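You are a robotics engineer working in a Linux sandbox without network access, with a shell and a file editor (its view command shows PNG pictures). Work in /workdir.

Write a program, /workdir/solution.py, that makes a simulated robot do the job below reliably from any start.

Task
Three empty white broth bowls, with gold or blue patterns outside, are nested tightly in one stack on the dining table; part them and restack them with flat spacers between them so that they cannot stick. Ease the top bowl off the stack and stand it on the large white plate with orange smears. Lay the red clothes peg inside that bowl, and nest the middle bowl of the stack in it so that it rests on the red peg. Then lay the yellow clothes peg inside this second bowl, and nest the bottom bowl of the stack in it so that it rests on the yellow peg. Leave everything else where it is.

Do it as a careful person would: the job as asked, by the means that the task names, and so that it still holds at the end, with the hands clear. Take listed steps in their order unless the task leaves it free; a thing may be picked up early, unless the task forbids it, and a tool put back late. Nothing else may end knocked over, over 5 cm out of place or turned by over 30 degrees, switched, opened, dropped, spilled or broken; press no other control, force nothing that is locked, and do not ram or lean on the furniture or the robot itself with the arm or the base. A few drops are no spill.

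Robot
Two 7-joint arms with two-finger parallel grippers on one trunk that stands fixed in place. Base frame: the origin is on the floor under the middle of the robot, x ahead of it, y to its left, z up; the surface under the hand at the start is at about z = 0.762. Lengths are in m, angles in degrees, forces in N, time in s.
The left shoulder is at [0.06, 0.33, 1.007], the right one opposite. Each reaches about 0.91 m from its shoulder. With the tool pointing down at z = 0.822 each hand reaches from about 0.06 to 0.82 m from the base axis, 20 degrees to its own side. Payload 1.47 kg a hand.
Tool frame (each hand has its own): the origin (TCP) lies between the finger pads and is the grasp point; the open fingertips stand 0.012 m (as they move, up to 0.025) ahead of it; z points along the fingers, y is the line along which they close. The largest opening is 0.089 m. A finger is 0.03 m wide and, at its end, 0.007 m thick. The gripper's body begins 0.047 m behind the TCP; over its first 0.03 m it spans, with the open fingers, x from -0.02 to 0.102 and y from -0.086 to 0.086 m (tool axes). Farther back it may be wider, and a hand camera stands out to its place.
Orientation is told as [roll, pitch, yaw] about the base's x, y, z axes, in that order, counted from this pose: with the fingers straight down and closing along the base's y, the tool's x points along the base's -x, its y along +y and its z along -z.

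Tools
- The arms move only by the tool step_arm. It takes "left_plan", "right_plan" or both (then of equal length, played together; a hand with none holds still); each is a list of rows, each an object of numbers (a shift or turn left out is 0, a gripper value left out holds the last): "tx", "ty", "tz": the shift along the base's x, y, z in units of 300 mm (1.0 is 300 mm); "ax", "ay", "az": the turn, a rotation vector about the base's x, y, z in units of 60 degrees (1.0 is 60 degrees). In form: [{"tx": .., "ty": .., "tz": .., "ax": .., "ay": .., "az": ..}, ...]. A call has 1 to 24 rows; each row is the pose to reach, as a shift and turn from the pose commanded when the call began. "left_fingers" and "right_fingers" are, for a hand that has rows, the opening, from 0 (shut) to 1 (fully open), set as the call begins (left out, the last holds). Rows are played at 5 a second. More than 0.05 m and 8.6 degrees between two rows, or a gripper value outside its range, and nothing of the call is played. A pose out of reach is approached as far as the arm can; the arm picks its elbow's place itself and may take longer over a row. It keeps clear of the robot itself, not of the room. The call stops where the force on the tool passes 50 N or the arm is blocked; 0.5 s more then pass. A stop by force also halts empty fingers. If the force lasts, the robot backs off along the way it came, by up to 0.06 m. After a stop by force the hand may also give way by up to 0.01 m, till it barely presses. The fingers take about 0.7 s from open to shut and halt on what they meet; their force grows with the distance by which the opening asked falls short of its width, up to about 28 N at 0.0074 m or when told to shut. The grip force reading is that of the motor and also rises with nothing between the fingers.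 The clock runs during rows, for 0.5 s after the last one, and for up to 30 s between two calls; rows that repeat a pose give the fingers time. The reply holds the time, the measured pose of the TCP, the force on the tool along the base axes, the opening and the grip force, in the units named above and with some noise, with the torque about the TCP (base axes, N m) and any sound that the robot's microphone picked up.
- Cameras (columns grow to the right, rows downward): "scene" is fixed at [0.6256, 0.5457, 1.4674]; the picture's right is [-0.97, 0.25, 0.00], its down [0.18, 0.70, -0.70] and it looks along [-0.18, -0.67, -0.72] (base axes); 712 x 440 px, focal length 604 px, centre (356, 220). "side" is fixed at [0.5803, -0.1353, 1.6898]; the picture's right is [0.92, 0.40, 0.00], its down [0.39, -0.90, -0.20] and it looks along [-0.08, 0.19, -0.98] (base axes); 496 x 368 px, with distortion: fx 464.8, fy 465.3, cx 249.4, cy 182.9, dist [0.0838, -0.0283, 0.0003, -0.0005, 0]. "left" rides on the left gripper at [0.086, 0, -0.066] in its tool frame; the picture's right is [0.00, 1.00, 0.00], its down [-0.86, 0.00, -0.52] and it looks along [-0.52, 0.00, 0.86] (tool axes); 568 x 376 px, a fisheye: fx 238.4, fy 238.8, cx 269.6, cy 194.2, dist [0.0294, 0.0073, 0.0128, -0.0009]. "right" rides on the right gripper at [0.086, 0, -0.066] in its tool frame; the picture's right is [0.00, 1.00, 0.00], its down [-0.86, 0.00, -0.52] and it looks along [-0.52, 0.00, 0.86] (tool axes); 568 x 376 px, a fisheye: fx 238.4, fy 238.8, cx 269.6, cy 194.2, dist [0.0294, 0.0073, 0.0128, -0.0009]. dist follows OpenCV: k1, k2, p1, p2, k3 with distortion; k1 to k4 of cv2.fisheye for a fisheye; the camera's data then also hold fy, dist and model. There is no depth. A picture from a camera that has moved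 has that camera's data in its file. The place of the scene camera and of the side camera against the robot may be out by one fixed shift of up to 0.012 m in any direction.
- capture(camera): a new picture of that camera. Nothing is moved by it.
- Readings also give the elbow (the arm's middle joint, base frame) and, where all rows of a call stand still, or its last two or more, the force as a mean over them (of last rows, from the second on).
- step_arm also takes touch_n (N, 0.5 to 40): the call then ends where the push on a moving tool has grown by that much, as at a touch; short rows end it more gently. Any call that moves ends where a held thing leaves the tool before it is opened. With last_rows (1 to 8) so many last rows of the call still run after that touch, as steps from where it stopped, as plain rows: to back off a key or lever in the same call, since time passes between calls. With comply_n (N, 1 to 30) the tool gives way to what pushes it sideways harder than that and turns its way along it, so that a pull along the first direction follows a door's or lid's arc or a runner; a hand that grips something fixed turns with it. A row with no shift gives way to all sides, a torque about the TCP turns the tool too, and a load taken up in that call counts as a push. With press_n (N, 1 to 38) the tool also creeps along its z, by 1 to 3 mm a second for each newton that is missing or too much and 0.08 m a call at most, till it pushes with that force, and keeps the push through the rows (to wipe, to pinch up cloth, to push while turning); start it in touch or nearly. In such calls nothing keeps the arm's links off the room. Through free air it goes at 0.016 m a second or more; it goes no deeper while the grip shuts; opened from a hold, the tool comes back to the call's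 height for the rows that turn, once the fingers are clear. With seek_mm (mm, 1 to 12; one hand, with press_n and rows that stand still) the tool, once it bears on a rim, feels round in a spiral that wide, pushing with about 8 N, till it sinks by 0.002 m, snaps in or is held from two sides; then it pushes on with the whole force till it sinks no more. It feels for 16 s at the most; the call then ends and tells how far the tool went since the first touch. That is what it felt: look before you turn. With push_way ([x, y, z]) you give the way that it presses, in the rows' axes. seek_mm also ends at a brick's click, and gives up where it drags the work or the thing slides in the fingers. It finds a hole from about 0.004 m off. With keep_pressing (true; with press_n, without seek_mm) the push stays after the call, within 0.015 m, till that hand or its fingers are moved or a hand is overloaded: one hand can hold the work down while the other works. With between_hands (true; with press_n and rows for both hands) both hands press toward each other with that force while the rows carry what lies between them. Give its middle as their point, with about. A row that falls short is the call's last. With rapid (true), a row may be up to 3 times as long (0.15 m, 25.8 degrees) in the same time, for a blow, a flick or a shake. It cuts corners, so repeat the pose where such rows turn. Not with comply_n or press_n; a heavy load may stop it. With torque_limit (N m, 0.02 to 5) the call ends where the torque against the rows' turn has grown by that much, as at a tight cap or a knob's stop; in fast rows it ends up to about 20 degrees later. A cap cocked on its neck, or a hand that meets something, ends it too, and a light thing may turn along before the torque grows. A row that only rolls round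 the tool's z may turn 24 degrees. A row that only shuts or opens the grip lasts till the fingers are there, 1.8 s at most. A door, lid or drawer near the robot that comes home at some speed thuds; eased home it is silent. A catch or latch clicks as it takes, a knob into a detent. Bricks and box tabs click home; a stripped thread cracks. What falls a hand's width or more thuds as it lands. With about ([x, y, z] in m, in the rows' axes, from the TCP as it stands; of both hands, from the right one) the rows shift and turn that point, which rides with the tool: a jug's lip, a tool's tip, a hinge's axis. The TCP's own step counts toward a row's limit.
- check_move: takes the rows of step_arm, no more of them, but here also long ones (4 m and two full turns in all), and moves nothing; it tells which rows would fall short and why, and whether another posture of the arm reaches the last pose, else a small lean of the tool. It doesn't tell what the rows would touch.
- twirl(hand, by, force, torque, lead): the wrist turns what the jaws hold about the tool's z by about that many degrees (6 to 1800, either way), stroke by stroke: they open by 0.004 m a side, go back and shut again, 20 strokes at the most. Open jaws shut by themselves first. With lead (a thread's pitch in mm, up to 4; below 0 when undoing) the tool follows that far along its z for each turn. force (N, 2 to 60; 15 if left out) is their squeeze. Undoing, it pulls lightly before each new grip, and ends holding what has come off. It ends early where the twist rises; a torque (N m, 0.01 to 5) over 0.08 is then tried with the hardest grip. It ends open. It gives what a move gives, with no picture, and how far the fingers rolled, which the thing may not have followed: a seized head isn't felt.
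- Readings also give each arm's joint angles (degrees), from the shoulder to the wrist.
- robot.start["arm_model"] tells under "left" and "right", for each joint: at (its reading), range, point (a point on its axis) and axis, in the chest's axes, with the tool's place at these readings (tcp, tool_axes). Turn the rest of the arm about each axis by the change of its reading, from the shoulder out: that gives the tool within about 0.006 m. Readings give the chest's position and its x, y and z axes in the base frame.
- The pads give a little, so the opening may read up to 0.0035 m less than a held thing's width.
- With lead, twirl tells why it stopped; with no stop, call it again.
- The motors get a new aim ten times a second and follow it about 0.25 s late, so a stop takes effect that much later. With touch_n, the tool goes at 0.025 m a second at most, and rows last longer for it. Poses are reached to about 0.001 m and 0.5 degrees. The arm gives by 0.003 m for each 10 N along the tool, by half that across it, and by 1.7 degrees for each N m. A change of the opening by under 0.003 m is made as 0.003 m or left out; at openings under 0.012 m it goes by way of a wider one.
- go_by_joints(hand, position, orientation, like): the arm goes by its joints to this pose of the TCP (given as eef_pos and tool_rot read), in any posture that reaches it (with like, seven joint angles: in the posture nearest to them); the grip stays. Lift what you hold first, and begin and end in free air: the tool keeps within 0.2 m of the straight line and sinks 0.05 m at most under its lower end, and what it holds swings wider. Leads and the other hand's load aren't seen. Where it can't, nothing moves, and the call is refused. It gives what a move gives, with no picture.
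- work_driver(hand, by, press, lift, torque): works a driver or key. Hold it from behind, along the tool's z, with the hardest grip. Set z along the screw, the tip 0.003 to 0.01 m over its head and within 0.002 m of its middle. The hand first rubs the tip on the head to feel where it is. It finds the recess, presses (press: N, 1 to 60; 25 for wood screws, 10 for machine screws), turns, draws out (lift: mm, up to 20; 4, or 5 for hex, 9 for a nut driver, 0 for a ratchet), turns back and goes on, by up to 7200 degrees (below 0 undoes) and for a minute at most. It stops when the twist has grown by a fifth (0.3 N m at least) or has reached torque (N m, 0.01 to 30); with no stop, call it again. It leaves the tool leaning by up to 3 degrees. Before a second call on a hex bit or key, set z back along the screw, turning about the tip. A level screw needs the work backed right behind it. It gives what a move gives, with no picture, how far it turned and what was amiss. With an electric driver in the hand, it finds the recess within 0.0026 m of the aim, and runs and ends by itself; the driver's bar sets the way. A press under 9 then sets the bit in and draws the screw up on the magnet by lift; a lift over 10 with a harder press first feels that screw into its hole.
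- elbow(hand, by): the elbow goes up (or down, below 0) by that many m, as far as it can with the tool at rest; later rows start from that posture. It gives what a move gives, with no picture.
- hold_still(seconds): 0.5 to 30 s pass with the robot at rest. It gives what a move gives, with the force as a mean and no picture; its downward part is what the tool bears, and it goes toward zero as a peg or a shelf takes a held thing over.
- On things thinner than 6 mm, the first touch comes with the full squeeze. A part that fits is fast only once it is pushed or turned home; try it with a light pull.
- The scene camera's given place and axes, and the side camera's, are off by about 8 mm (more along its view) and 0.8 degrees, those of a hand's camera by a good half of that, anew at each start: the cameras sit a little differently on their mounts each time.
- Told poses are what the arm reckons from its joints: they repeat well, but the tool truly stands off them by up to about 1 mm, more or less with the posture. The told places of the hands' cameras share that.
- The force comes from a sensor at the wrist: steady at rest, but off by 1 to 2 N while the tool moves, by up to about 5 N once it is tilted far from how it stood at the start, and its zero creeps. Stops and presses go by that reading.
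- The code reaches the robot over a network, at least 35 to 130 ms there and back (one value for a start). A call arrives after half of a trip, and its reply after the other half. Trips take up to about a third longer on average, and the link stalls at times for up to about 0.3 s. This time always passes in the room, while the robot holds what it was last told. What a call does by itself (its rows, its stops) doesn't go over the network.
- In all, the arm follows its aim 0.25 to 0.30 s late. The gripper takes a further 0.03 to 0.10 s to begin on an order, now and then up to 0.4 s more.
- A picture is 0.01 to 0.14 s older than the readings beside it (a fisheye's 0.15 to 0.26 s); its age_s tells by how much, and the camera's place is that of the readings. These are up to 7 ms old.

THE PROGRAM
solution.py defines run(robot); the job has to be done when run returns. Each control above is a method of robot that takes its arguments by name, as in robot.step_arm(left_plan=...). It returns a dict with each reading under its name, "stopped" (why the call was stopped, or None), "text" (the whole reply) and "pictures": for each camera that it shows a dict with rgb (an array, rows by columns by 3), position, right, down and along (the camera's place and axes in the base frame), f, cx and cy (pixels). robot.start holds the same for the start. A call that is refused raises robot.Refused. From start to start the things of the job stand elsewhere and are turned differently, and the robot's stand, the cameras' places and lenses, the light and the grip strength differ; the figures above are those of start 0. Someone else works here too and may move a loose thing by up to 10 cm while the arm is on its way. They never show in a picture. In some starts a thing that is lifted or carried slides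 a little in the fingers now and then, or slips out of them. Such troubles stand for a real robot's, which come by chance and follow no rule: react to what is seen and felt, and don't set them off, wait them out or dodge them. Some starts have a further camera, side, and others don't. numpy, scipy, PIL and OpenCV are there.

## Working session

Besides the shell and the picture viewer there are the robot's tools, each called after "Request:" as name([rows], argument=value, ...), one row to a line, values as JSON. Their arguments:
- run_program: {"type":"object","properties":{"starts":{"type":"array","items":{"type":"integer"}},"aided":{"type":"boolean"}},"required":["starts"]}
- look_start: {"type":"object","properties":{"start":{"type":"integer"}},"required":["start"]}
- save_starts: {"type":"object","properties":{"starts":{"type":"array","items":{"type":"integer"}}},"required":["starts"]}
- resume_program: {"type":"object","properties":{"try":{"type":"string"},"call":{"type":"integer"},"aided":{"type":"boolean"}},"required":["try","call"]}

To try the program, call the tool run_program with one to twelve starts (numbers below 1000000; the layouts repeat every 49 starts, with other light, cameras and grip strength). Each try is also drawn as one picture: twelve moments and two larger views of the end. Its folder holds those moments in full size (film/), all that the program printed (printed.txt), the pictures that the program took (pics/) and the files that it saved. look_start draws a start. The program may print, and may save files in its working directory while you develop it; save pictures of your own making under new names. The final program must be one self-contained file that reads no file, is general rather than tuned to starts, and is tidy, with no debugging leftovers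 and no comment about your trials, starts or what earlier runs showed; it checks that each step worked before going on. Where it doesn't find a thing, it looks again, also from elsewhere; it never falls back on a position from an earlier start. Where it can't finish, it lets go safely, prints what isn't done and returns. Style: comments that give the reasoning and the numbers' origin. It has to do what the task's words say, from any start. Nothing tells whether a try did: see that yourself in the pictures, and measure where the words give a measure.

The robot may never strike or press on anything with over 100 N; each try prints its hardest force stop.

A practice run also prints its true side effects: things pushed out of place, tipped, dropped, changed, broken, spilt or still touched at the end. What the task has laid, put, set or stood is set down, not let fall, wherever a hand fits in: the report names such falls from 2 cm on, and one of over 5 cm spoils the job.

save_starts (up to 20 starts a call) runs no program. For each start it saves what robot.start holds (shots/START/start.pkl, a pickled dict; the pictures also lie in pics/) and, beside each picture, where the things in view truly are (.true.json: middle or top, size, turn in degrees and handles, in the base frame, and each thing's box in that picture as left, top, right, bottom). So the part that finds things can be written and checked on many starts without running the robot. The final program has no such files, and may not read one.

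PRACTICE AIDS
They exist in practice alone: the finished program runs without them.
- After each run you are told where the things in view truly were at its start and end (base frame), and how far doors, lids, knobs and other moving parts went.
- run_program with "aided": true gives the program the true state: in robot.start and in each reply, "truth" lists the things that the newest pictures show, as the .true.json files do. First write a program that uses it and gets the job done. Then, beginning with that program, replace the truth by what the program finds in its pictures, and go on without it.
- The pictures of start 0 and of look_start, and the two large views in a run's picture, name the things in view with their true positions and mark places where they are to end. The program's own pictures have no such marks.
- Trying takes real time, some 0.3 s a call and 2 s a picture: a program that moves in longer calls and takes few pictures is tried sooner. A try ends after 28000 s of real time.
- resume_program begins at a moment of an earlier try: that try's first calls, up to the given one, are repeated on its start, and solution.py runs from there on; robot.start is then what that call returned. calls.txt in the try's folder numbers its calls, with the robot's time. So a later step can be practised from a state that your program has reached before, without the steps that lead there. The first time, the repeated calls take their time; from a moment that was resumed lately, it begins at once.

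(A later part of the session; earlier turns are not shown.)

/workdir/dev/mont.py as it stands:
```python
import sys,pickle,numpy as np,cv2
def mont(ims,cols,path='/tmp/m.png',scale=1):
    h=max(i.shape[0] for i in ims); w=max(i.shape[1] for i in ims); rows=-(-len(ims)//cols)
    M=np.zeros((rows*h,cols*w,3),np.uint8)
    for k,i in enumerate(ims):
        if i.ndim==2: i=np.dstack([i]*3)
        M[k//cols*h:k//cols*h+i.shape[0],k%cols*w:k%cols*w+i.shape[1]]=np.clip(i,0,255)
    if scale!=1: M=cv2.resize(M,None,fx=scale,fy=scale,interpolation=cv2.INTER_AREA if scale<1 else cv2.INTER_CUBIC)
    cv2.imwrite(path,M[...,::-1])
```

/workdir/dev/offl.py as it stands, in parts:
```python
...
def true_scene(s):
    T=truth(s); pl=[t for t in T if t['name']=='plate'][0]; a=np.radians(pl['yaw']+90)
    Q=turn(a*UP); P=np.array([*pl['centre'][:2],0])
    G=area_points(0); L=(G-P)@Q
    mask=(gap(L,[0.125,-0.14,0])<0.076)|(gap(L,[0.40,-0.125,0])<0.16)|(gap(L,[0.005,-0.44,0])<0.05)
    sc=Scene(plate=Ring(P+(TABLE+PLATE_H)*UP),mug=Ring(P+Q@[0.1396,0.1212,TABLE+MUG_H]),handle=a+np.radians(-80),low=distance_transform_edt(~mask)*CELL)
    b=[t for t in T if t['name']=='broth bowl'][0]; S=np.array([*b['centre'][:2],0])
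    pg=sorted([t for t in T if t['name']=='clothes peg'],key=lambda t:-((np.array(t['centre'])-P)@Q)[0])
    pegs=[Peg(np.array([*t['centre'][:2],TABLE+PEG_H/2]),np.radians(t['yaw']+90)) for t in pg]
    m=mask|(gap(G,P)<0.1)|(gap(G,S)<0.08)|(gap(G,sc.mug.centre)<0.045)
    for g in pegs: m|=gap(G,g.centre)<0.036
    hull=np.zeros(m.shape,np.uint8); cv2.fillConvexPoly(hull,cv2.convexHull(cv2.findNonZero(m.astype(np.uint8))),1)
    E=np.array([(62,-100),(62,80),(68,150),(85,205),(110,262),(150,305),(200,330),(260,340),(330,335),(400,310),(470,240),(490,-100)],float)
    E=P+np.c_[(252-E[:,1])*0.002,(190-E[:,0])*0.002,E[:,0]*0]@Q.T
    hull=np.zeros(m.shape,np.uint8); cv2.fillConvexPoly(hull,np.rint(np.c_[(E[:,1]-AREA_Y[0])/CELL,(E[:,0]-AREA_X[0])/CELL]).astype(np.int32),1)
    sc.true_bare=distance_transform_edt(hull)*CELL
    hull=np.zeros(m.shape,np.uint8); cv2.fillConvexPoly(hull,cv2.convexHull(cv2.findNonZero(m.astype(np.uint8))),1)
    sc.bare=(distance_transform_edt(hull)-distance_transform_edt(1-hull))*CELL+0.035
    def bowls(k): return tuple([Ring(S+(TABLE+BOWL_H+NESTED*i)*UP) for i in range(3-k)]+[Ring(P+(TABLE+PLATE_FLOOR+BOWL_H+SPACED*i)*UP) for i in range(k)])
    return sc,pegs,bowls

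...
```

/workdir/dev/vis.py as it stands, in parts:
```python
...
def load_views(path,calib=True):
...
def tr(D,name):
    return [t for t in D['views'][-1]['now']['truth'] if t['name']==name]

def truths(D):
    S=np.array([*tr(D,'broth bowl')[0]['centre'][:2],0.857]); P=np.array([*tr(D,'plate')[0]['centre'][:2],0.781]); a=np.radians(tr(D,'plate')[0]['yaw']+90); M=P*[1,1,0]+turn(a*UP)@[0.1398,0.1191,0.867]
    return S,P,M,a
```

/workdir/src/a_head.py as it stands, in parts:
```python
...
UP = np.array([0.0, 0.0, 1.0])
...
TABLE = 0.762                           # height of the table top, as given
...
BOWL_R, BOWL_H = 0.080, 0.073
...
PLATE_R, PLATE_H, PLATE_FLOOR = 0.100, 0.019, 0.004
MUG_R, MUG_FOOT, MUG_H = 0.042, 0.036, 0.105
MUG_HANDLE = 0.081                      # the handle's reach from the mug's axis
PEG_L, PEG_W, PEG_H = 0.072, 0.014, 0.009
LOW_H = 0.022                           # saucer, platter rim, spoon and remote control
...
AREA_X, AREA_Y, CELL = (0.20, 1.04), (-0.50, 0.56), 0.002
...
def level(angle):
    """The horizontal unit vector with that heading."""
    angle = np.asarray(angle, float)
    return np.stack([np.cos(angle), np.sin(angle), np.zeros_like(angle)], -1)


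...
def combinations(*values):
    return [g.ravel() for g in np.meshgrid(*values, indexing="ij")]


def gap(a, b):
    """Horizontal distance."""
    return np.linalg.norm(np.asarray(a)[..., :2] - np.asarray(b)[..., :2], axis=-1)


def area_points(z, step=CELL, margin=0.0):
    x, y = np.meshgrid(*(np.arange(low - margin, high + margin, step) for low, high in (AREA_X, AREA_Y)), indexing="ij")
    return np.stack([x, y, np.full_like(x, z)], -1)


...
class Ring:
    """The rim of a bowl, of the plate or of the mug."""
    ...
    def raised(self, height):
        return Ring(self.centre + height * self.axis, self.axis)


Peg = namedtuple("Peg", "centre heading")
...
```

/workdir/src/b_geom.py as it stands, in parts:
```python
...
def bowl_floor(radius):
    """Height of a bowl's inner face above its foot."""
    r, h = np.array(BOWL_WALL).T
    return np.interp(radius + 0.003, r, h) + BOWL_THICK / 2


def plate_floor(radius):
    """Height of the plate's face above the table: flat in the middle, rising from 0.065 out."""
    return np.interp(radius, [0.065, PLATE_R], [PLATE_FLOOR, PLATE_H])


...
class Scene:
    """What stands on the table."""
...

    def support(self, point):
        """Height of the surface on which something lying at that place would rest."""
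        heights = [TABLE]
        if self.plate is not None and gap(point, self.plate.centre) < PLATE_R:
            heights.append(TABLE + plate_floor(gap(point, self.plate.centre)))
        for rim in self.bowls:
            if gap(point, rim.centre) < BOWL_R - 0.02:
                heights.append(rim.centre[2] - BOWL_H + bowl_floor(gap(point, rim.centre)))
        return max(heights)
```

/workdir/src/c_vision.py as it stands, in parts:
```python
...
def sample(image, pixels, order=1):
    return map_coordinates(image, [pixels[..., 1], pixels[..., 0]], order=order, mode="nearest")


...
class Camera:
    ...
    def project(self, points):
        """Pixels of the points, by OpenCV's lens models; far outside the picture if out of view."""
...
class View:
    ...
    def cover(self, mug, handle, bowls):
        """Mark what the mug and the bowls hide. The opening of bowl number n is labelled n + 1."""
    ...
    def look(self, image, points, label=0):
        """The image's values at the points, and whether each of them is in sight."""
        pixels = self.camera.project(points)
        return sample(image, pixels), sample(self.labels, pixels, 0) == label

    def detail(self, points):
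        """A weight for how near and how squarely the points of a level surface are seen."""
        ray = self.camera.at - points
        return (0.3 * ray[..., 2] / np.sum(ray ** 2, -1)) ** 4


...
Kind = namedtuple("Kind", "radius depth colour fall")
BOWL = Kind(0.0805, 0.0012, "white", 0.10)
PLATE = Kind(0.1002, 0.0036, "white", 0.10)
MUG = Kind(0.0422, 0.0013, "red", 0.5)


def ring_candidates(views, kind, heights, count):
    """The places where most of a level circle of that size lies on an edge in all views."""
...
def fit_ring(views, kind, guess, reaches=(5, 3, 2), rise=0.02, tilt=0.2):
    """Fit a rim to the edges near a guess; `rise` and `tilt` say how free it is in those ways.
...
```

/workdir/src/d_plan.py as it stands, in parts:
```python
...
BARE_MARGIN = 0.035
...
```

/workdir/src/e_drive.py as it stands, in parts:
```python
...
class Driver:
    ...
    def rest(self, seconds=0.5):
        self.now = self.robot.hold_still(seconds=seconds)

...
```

```bash
cd /workdir && cat >> src/c_vision.py <<'E'


def find_rings(views, kind, heights, **freedom):
    """All rims of that kind, the clearest first. Half of a circle can lie on edges by chance; more hardly."""
    fits = [fit_ring(views, kind, guess, **freedom) for guess in ring_candidates(views, kind, heights, 5)]
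    found = []
    for ring, support, sight in sorted(fits, key=lambda fit: -fit[1]):
        if (support > SURE and sight > 0.25 and ring.centre[2] > min(heights) - 0.02
                and all(gap(ring.centre, other.centre) > 0.03 for other in found)):
            found.append(ring)
    return found


def mosaic(views, colour, points, labels=0):
    """A colour measure at the points, as a mean over the views that see them; NaN where none does."""
    total = weight = 0
    for view in views:
        values, visible = view.look(view.colours[colour], points, labels)
        share = visible * view.detail(points)
        total, weight = total + share * values, weight + share
    return np.where(weight > 0, total / np.maximum(weight, 1e-12), np.nan)


def is_smeared(views, plate):
    """Whether there is orange on the plate. The saucer's purple smears aren't yellow at all."""
    radius, angle = combinations(np.arange(0.01, 0.085, 0.004), np.linspace(0, 2 * np.pi, 90))
    yellow = mosaic(views, "yellow", plate.centre + radius[:, None] * level(angle) - (PLATE_H - PLATE_FLOOR) * UP)
    return np.mean(yellow > np.median(yellow[np.isfinite(yellow)]) + 0.1) > 0.01 if np.isfinite(yellow).any() else False


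def find_handle(views, mug):
    """The heading in which the mug's colour shows beside it, at the handle's top, in every view."""
    angles = np.radians(np.arange(0, 360, 1.5))
    points = mug.centre - 0.014 * UP + np.arange(0.055, 0.074, 0.003)[:, None, None] * level(angles)
    values, visible = np.transpose([view.look(view.colours["red"], points) for view in views], (1, 0, 2, 3))
    least = np.where(visible > 0, values, np.inf).min(0)
    return angles[gaussian_filter(np.where(np.isfinite(least), least, 0).mean(0), 3, mode="wrap").argmax()]


# ---------------------------------------------------------------- finding pegs and the other things

def disc(radius):
    size = 2 * int(round(radius / CELL)) + 1
    return cv2.getStructuringElement(cv2.MORPH_ELLIPSE, (size, size))


def peg_contrast(views, scene, colour, points):
    """How much of the peg's colour shows at the points, over that of whatever is wider than a peg."""
    points = points * [1, 1, 0] + (scene.support(points) + PEG_H / 2)[..., None] * UP
    values = mosaic(views, colour, points, scene.bowl_at(points))
    seen = np.isfinite(values)
    # Where nothing is seen, the nearest value stands in, so that no narrow leftovers arise there.
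    nearest = distance_transform_edt(~seen, return_distances=False, return_indices=True)
    values = np.nan_to_num(values[tuple(nearest)]).astype(np.float32)
    return points, cv2.morphologyEx(values, cv2.MORPH_TOPHAT, disc(0.016)) * seen, seen


def find_peg(views, scene, colour, points=None):
    """The clearest streak of that colour that has a peg's size, or None."""
    points, contrast, _ = peg_contrast(views, scene, colour, area_points(0) if points is None else points)
    best, most = None, 0
    for threshold in (0.2, 0.35, 0.55):
        # The closing bridges the steel spring in the peg's middle.
        count, blobs = cv2.connectedComponents(cv2.morphologyEx(np.uint8(contrast > threshold), cv2.MORPH_CLOSE, disc(0.004)))
        for index in np.flatnonzero(np.bincount(blobs.ravel())[1:] > 0.3 * PEG_L * PEG_W / CELL ** 2) + 1:
            part = blobs == index
            peak = np.percentile(contrast[part], 90)
            part &= contrast > 0.4 * peak
            places = points[part][:, :2]
            axes = np.linalg.eigh(np.cov(places.T, aweights=contrast[part]))[1][:, ::-1]
            low, high = np.percentile(places @ axes, [2, 98], 0)
            length, width = high - low
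            if abs(length - PEG_L) < 0.014 and width < 0.026 and peak > max(most, PEG_CONTRAST):
                across = np.average(places @ axes[:, 1], weights=contrast[part])
                centre = np.r_[axes @ [(low[0] + high[0]) / 2, across], 0]
                centre[2] = scene.support(centre) + PEG_H / 2
                best, most = Peg(centre, np.arctan2(axes[1, 0], axes[0, 0])), peak
                find_peg.dbg = (peak, length, width)
    return best
E
python - <<'E'
s=open('/workdir/src/c_vision.py').read()
s=s.replace('''MUG = Kind(0.0422, 0.0013, "red", 0.5)
''','''MUG = Kind(0.0422, 0.0013, "red", 0.5)
SURE = 0.6
PEG_CONTRAST = 0.4
''')
open('/workdir/src/c_vision.py','w').write(s)
s=open('/workdir/src/b_geom.py').read()
s=s[:s.index("    def support(self, point):")]+'''    def bowl_at(self, points):
        """n + 1 for the points over the lower half of the inside of bowl number n, else 0."""
        labels = np.zeros(np.shape(points)[:-1], int)
        for n, rim in enumerate(self.bowls):
            labels[gap(points, rim.raised(-BOWL_H).centre) < BOWL_R - 0.018] = n + 1
        return labels

    def support(self, points):
        """Height of the surface on which something lying at each place would rest."""
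        heights, labels = np.full(np.shape(points)[:-1], TABLE), self.bowl_at(points)
        if self.plate is not None:
            radius = gap(points, self.plate.centre)
            heights = np.where(radius < PLATE_R, TABLE + plate_floor(radius), heights)
        for n, rim in enumerate(self.bowls):
            foot = rim.raised(-BOWL_H).centre
            heights = np.where(labels == n + 1, foot[2] + bowl_floor(np.maximum(gap(points, foot), PEG_L / 2)), heights)
        return heights
'''
open('/workdir/src/b_geom.py','w').write(s)
s=open('/workdir/src/a_head.py').read()
s=s.replace("MUG_R, MUG_FOOT, MUG_H = 0.042, 0.036, 0.105","MUG_R, MUG_FOOT, MUG_H = 0.043, 0.036, 0.105").replace("MUG_HANDLE = 0.081 ","MUG_HANDLE = 0.080 ")
open('/workdir/src/a_head.py','w').write(s)
E
sed -i 's/Q@\[0.1396,0.1212,/Q@[0.1398,0.1191,/' dev/offl.py dev/aid.py
python - <<'E'
import sys; sys.path.insert(0,'dev')
from vis import *
ims=[]; keep=[]
for p in sorted(glob.glob('runs/012_*/views.pkl')):
    V,err,D=load_views(p); S,P,M,a=truths(D)
    line=p[9:16]; t=time.time()
    mug=find_rings(V,MUG,[0.867],rise=0.001,tilt=0.003); bowls=find_rings(V,BOWL,np.arange(0.835,0.89,0.0055))
    h=find_handle(V,mug[0])
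    for v in V: v.cover(mug[0],h,bowls)
    pl=find_rings(V,PLATE,[0.781],rise=0.001,tilt=0.003)
    sc=Scene(pl[0],mug[0],h,bowls=tuple(bowls))
    line+=f' n{len(mug)}{len(bowls)}{len(pl)} {is_smeared(V,pl[0])} h{(np.degrees(h-a)+80+180)%360-180:.0f}'
    pg=sorted(tr(D,'clothes peg'),key=lambda t:-t['centre'][0])
    for c,T in zip(('red','yellow'),pg):
        g=find_peg(V,sc,c)
        line+=f' | {1000*(g.centre-T["centre"])} {(np.degrees(g.heading)-T["yaw"])%180-90:.1f} {np.array(find_peg.dbg)*[1,1000,1000]}' if g else ' | none'
    print(line,f'{time.time()-t:.1f}s',flush=True)
    if len(ims)<4:
        for c in ('red','yellow'): ims.append(255*peg_contrast(V,sc,c,area_points(0))[1][::-1,::-1])
mont(ims,2)
E
```

```text
start1/ n111 True h0 | [ 0.68 -2.7   0.5 ] 0.7 [ 1.26 64.3  12.72] | [-2.57 -0.5   0.5 ] 0.3 [ 0.98 62.83 11.99] 5.6s
start2/ n111 True h-1 | [3.22 0.49 0.5 ] 0.1 [ 1.2  62.96 12.27] | [-3.22  0.27  0.5 ] -1.0 [ 1.1  62.6  12.02] 5.4s
start22 n111 True h-6 | [-3.63  0.62  0.5 ] -0.3 [ 1.21 61.95 12.23] | [-2.35  2.66  0.5 ] -0.4 [ 1.13 66.48 13.54] 5.6s
start25 n111 True h-1 | [ 2.86 -0.4   0.5 ] 1.6 [ 1.27 62.13 10.89] | [1.01 3.01 0.5 ] 1.3 [ 1.16 61.86 12.28] 5.6s
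start27 n111 True h0 | [1.07 4.11 0.5 ] -0.9 [ 1.16 59.48 11.69] | [2.39 2.79 0.5 ] 1.2 [ 1.11 60.72 11.81] 5.0s
start3/ n111 True h-1 | [-2.76  2.72  0.5 ] -0.6 [ 1.26 61.59 12.28] | [ 0.09 -1.75  0.5 ] -0.8 [ 1.08 61.87 11.93] 4.6s
start32 n111 True h0 | [-0.3   1.67  0.5 ] -0.7 [ 1.19 61.99 11.97] | [-2.97  0.93  0.5 ] -0.4 [ 1.07 66.01 10.59] 4.9s
start38 n111 True h-1 | [-3.47 -3.32  0.5 ] 0.7 [ 1.25 62.57 12.33] | [-4.    0.11  0.5 ] -0.0 [ 1.12 64.01 12.04] 5.2s
start39 n111 True h-1 | [-0.55 -3.79  0.5 ] 0.2 [ 1.23 62.18 12.03] | [-5.96  0.63  0.5 ] -0.7 [ 1.04 64.03 11.92] 5.4s
start4/ n111 True h-1 | [-0.74 -2.26  0.5 ] -0.2 [ 1.34 64.31 12.93] | [-2.7   0.32  0.5 ] -0.8 [ 1.08 62.53 11.99] 5.5s
start46 n111 True h-1 | [ 0.55 -4.22  0.5 ] 0.9 [ 1.32 63.28 12.55] | [0.4 2.  0.5] 0.9 [ 1.04 61.13 12.45] 5.4s
start5/ n111 True h0 | [ 0.08 -3.01  0.5 ] 0.4 [ 1.3  61.64 12.47] | [ 1.85 -0.48  0.5 ] -0.0 [ 1.07 65.35 12.91] 5.5s
```

View /tmp/m.png

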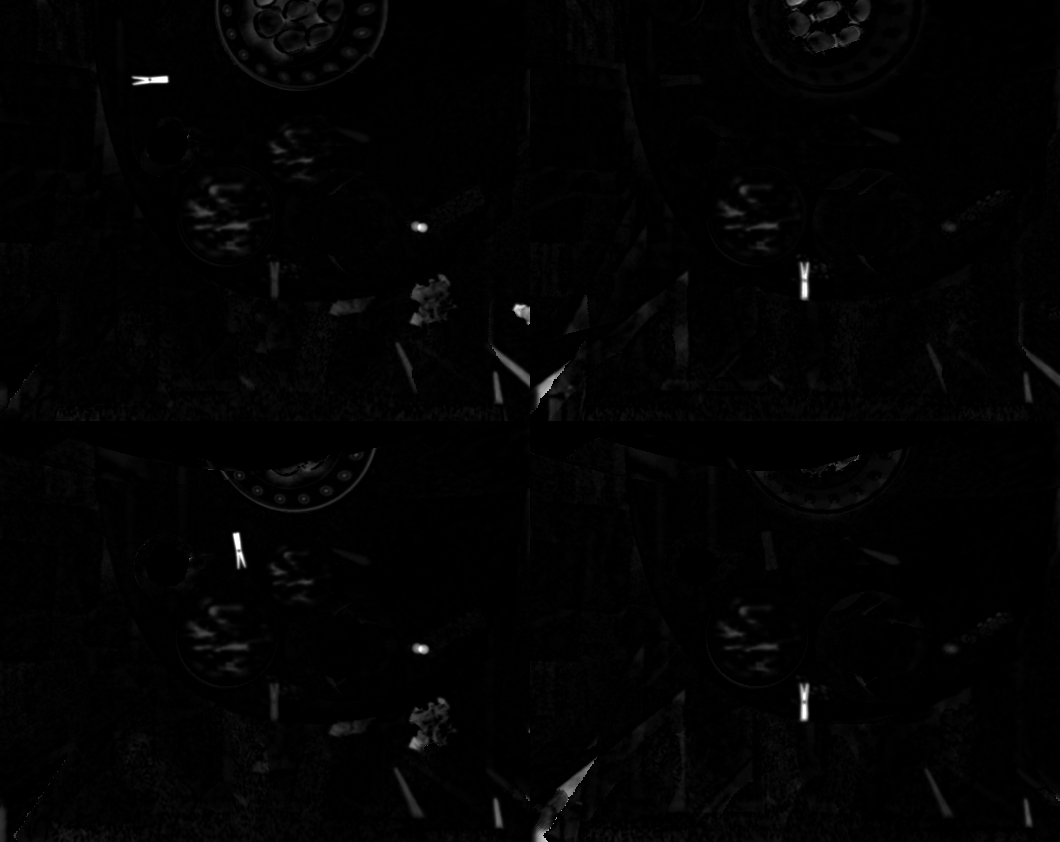

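```bash
cd /workdir && python - <<'E'
s=open('/workdir/src/c_vision.py').read()
s=s[:s.index("def peg_contrast(")]+'''def peg_shows(view, scene, colour, peg):
    """How much more of the colour a view shows on the peg than beside it; None if it is out of sight."""
    along, across = combinations(np.linspace(-0.42, 0.42, 15) * PEG_L, (-0.017, -0.004, 0.004, 0.017))
    points = peg.centre + along[:, None] * level(peg.heading) + across[:, None] * level(peg.heading + np.pi / 2)
    values, visible = view.look(view.colours[colour], points, scene.bowl_at(peg.centre))
    on, beside = visible & (np.abs(across) < 0.01), visible & (np.abs(across) > 0.01)
    return np.mean(values[on]) - np.median(values[beside]) if on.sum() > 9 and beside.sum() > 3 else None


def find_peg(views, scene, colour, near=None):
    """The clearest streak of that colour that has a peg's size, in the whole area or near a point; or None."""
    points = area_points(0)
    if near is not None:
        rows, columns = np.nonzero(gap(points, near) < 0.09)
        points = points[rows.min():rows.max() + 1, columns.min():columns.max() + 1]
    points[..., 2] = scene.support(points) + PEG_H / 2
    values = mosaic(views, colour, points, scene.bowl_at(points))
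    seen = np.isfinite(values)

    # The top-hat filter keeps what is narrower than 0.03. Where nothing is seen, the nearest
    # value stands in, so that no narrow leftovers of wide things arise there.
    nearest = distance_transform_edt(~seen, return_distances=False, return_indices=True)
    contrast = cv2.morphologyEx(np.float32(np.nan_to_num(values[tuple(nearest)])), cv2.MORPH_TOPHAT, disc(0.016)) * seen
    best, most = None, PEG_CONTRAST
    for threshold in (0.2, 0.3, 0.45, 0.6):
        # The closing bridges the steel spring in the peg's middle.
        blobs = cv2.connectedComponents(cv2.morphologyEx(np.uint8(contrast > threshold), cv2.MORPH_CLOSE, disc(0.004)))[1]
        for index in np.flatnonzero(np.bincount(blobs.ravel())[1:] > 0.3 * PEG_L * PEG_W / CELL ** 2) + 1:
            part = blobs == index
            part &= contrast > 0.25 * np.percentile(contrast[part], 90)
            places = points[part][:, :2]
            axes = np.linalg.eigh(np.cov(places.T, aweights=contrast[part]))[1][:, ::-1]
            low, high = np.percentile(places @ axes, [0.5, 99.5], 0)
            length, width = high - low
            if abs(length - PEG_L) > 0.015 or width > 0.028:
                continue
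            centre = np.r_[axes @ [(low[0] + high[0]) / 2, np.average(places @ axes[:, 1], weights=contrast[part])], 0]
            peg = Peg(centre + (scene.support(centre) + PEG_H / 2) * UP, np.arctan2(axes[1, 0], axes[0, 0]))

            # Something on the floor lines up with a place on the table from one viewpoint only.
            shows = sorted(filter(None, (peg_shows(view, scene, colour, peg) for view in views)), reverse=True)
            agreed = shows[min(len(views), 2) - 1:]
            if agreed and agreed[0] > most + 0.05 * (best is not None):
                best, most = peg, agreed[0]
                find_peg.dbg = (most, length, width)
    return best


def map_table(views, scene, pegs):
    """Maps of the distance from the low things, and of how far the table surely goes on.
    A place is free if any view shows the table's colour through it, since glare moves with the view."""
    points = area_points(TABLE)
    known = np.zeros(points.shape[:2], bool)
    for ring, radius in [(scene.plate, PLATE_R), (scene.mug, MUG_R), *[(rim, BOWL_R) for rim in scene.bowls]]:
        known |= gap(points, ring.centre) < radius + 0.006
    for peg in pegs:
        along = np.clip((points - peg.centre) @ level(peg.heading), -PEG_L / 2, PEG_L / 2)
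        known |= gap(points, peg.centre + along[..., None] * level(peg.heading)) < 0.016

    # All these things stand on the table, which is convex; most of what lies between them is bare.
    hull = cv2.fillConvexPoly(np.zeros(known.shape, np.uint8), cv2.convexHull(cv2.findNonZero(np.uint8(known))), 1)
    taken = np.zeros_like(known)
    for height in (0.004, LOW_H - 0.005):
        seen, free = np.zeros((2, *known.shape), bool)
        for view in views:
            pixels = view.camera.project(points + height * UP)
            visible = sample(view.labels, pixels, 0) == 0
            between_things = visible & (hull > 0) & ~known
            if between_things.sum() > 500:
                white, red = (sample(view.colours[name], pixels) for name in ("white", "red"))
                white, red = white - np.median(white[between_things]), red - np.percentile(red[between_things], 35)
                seen |= visible
                free |= visible & (white > -0.7) & (red < 0.2) & (white + 2 * red < 0.2)
        taken |= seen & ~free
    taken = cv2.morphologyEx(np.uint8(taken & ~known), cv2.MORPH_OPEN, disc(0.004))
    taken = cv2.morphologyEx(taken, cv2.MORPH_CLOSE, disc(0.008))
    map_table.dbg = taken, hull
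    return distance_transform_edt(1 - taken) * CELL, (distance_transform_edt(hull) - distance_transform_edt(1 - hull)) * CELL + BARE_MARGIN
'''
s=s.replace("PEG_CONTRAST = 0.4","PEG_CONTRAST = 0.25")
open('/workdir/src/c_vision.py','w').write(s)
E
cat > dev/t1.py <<'E'
import sys; sys.path.insert(0,'dev')
from vis import *
ims=[]; keep=[]
for p in sorted(glob.glob('runs/012_*/views.pkl')):
    V,err,D=load_views(p); S,P,M,a=truths(D)
    line=p[9:16]; t=time.time()
    sc=Scene(Ring(P),Ring(M),a-np.radians(80),bowls=(Ring(S),))
    for v in V: v.cover(sc.mug,sc.handle,sc.bowls)
    pg=sorted(tr(D,'clothes peg'),key=lambda t:-t['centre'][0]); G=[]
    for c,T in zip(('red','yellow'),pg):
        g=find_peg(V,sc,c); G.append(g)
        line+=f' | {1000*(g.centre-T["centre"])} {(np.degrees(g.heading)-T["yaw"])%180-90:.1f} {np.array(find_peg.dbg)*[1,1000,1000]}' if g else ' | none'
    low,bare=map_table(V,sc,G)
    print(line,f'{time.time()-t:.1f}s',flush=True)
    im=np.nan_to_num(np.exp(mosaic(V,'white',area_points(TABLE)))-20); im=np.dstack([im]*3)
    im[map_table.dbg[0]>0]=im[map_table.dbg[0]>0]*[1,0.4,0.4]+[60,0,0]; im[np.abs(bare)<0.0012]=[0,255,0]
    ims.append(im[::-1,::-1])
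mont(ims,4,scale=0.75)
E
python dev/t1.py
```

```text
start1/ | [ 0.82 -1.88  0.5 ] 0.5 [ 0.89 70.41 16.37] | [-1.   -0.43  0.5 ] 0.3 [ 0.71 74.02 16.1 ] 1.7s
start2/ | [2.06 0.31 0.5 ] -0.3 [ 0.95 69.64 16.31] | [-1.46  0.19  0.5 ] -0.8 [ 0.74 73.15 16.78] 1.7s
start22 | [-1.71  0.4   0.5 ] -0.1 [ 0.9  69.99 16.03] | [-2.27  2.75  0.5 ] -0.4 [ 0.99 74.96 17.66] 1.7s
start25 | [ 0.91 -0.39  0.5 ] 1.0 [ 0.76 70.41 16.04] | [0.62 1.1  0.5 ] 1.3 [ 0.72 71.86 18.23] 1.8sTraceback (most recent call last):
  File "/workdir/dev/t1.py", line 13, in <module>
    low,bare=map_table(V,sc,G)
             ~~~~~~~~~^^^^^^^^
  File "<string>", line 678, in map_table
AttributeError: 'NoneType' object has no attribute 'centre'
```

View /tmp/m.png

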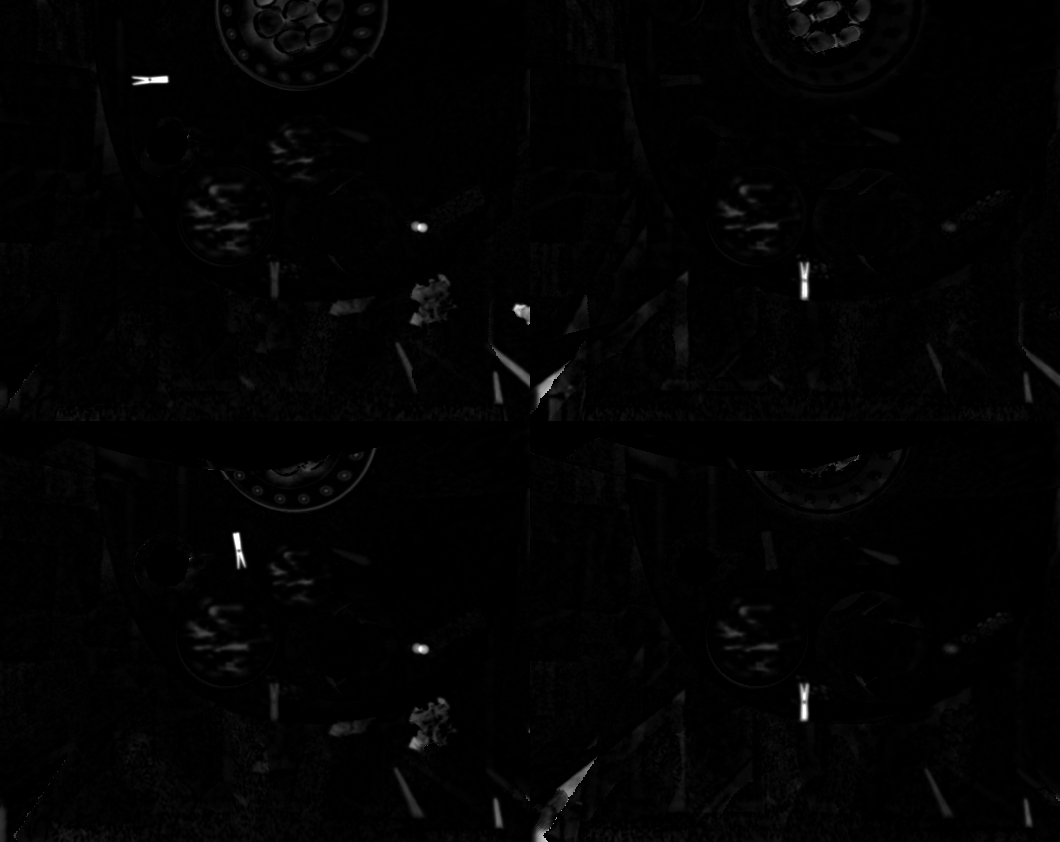

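```bash
cd /workdir && sed -i 's/map_table(V,sc,G)/map_table(V,sc,[g for g in G if g])/; s/if g else . | none./if g else " | none "+str([peg_shows(v,sc,c,Peg(np.array(T["centre"]),np.radians(T["yaw"]+90))) for v in V])/' dev/t1.py && python dev/t1.py
```

```text
start1/ | [ 0.82 -1.88  0.5 ] 0.5 [ 0.89 70.41 16.37] | [-1.   -0.43  0.5 ] 0.3 [ 0.71 74.02 16.1 ] 1.5s
start2/ | [2.06 0.31 0.5 ] -0.3 [ 0.95 69.64 16.31] | [-1.46  0.19  0.5 ] -0.8 [ 0.74 73.15 16.78] 1.7s
start22 | [-1.71  0.4   0.5 ] -0.1 [ 0.9  69.99 16.03] | [-2.27  2.75  0.5 ] -0.4 [ 0.99 74.96 17.66] 1.2s
start25 | [ 0.91 -0.39  0.5 ] 1.0 [ 0.76 70.41 16.04] | [0.62 1.1  0.5 ] 1.3 [ 0.72 71.86 18.23] 1.2s
start27 | none [None, np.float32(0.18215598), None, None, None, np.float32(0.8132758)] | [1.21 0.91 0.5 ] 0.7 [ 0.69 71.71 17.71] 1.8s
start3/ | [-2.63  2.55  0.5 ] -0.6 [ 1.08 63.68 12.21] | [-0.05 -0.59  0.5 ] -0.5 [ 0.81 70.22 17.62] 1.8s
start32 | [0.82 0.72 0.5 ] -0.2 [ 0.83 69.47 16.65] | [-1.49  1.02  0.5 ] -0.4 [ 0.76 73.05 18.01] 1.8s
start38 | [-1.92 -2.02  0.5 ] 0.4 [ 0.98 70.47 16.06] | [-4.    0.03  0.5 ] -0.1 [ 0.84 75.99 16.13] 1.9s
start39 | [-1.57 -2.23  0.5 ] -0.1 [ 0.83 70.31 16.  ] | [-4.98  0.53  0.5 ] -0.6 [ 0.78 74.09 16.11] 1.9s
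start4/ | none [None, np.float32(0.17112327), None, None, None, np.float32(0.92158294)] | [-1.4   0.21  0.5 ] -0.8 [ 0.84 73.21 16.2 ] 2.0s
start46 | [ 0.84 -2.9   0.5 ] 0.5 [ 0.84 69.29 16.05] | [0.37 0.25 0.5 ] 0.6 [ 0.84 72.58 18.44] 1.9s
start5/ | [ 0.61 -1.16  0.5 ] 0.2 [ 0.94 69.48 15.93] | [ 2.15 -1.49  0.5 ] -0.3 [ 0.85 65.   13.84] 2.0s
```

View /tmp/m.png

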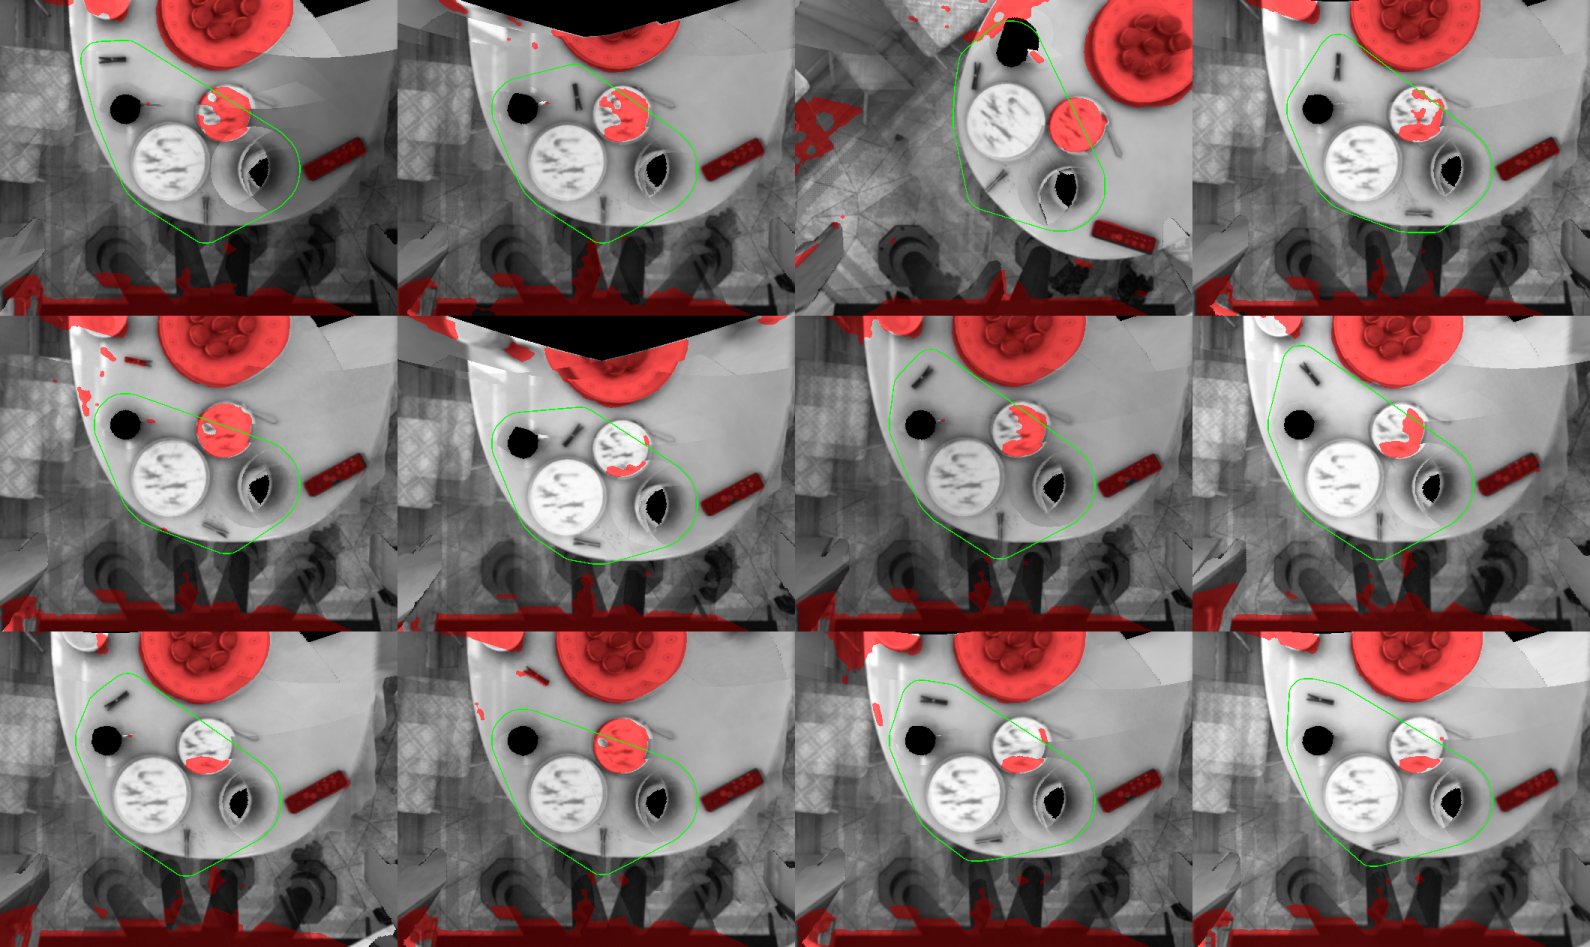

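```bash
cd /workdir && python - <<'E'
s=open('/workdir/src/c_vision.py').read()
s=s[:s.index("def map_table(")]+'''def convex(mask):
    return cv2.fillConvexPoly(np.zeros(mask.shape, np.uint8), cv2.convexHull(cv2.findNonZero(np.uint8(mask))), 1)


def map_table(views, scene, pegs):
    """Maps of the distance from the low things, and of how far the table top surely goes on."""
    points = area_points(TABLE)
    known = gap(points, scene.plate.centre) < PLATE_R + 0.006
    for rim in scene.bowls:
        known |= gap(points, rim.centre) < BOWL_R
    if scene.mug:
        known |= line_gap(points, scene.mug.centre, scene.handle, 0, MUG_HANDLE) < 0.015
        known |= gap(points, scene.mug.centre) < MUG_R + 0.006
    for peg in pegs:
        known |= line_gap(points, peg.centre, peg.heading, -PEG_L / 2, PEG_L / 2) < 0.016
    between_things = (convex(known) > 0) & ~known

    # The cloth is a pale blue-grey. A place is taken if it is far darker or redder than that in all
    # views; the white saucer can't be told from glare like this, so it is found by its rim.
    taken = np.zeros_like(known)
    for height in (0.004, LOW_H - 0.005):
        seen, free = np.zeros(known.shape, int), np.zeros_like(known)
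        for view in views:
            pixels = view.camera.project(points + height * UP)
            visible = sample(view.labels, pixels, 0) == 0
            if np.sum(visible & between_things) > 300:
                white, red = (sample(view.colours[name], pixels) for name in ("white", "red"))
                seen += visible
                free |= (visible & (white > np.median(white[visible & between_things]) - 0.8)
                         & (red < np.percentile(red[visible & between_things], 30) + 0.2))
        taken |= (seen > 1) & ~free
    taken = cv2.morphologyEx(np.uint8(taken & ~known), cv2.MORPH_OPEN, disc(0.004))
    for saucer in find_rings(views, SAUCER, [TABLE + PLATE_H], **STANDING):
        taken[gap(points, saucer.centre) < SAUCER.radius] = 1

    # The table is convex, so it goes on between the things that stand on it, and a little beyond
    # them where it is still bright; the floor and the hanging cloth are darker.
    white = np.nan_to_num(mosaic(views, "white", points))
    bright = cv2.morphologyEx(np.uint8(white > np.median(white[between_things]) - 0.2), cv2.MORPH_OPEN, disc(0.012))
    top = convex((bright > 0) & (distance_transform_edt(1 - convex(known)) * CELL < 0.07))
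    map_table.dbg = taken, top
    return distance_transform_edt(1 - taken) * CELL, distance_transform_edt(top) * CELL
'''
s=s.replace('''MUG = Kind(0.0422, 0.0013, "red", 0.5)
''','''SAUCER = Kind(0.0752, 0.0030, "white", 0.10)
MUG = Kind(0.0422, 0.0013, "red", 0.5)
STANDING = dict(rise=0.001, tilt=0.003)     # how free the fit is for a thing that stands on the table
''')
open('/workdir/src/c_vision.py','w').write(s)
s=open('/workdir/src/a_head.py').read()
s=s.replace('''def area_points(''','''def line_gap(points, origin, heading, begin, end):
    """Horizontal distance from a stretch of the line through `origin` with that heading."""
    along = np.clip((points - origin) @ level(heading), begin, end)
    return gap(points, origin + along[..., None] * level(heading))


def area_points(''')
open('/workdir/src/a_head.py','w').write(s)
E
sed -i 's/im\[np.abs(bare)<0.0012\]/im[(bare>0)\&(bare<0.003)]/' dev/t1.py && python dev/t1.py | cut -c1-8,100- 
```

```text
start1/  2.6s
start2/ 2.6s
start22 6] 2.3s
start25 6s
start27  0.5 ] 0.7 [ 0.69 71.71 17.71] 2.6s
start3/ 2] 2.4s
start32 2.4s
start38 ] 2.3s
start39 1] 2.2s
start4/ .21  0.5 ] -0.8 [ 0.84 73.21 16.2 ] 2.0s
start46 1s
start5/ ] 2.2s
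```

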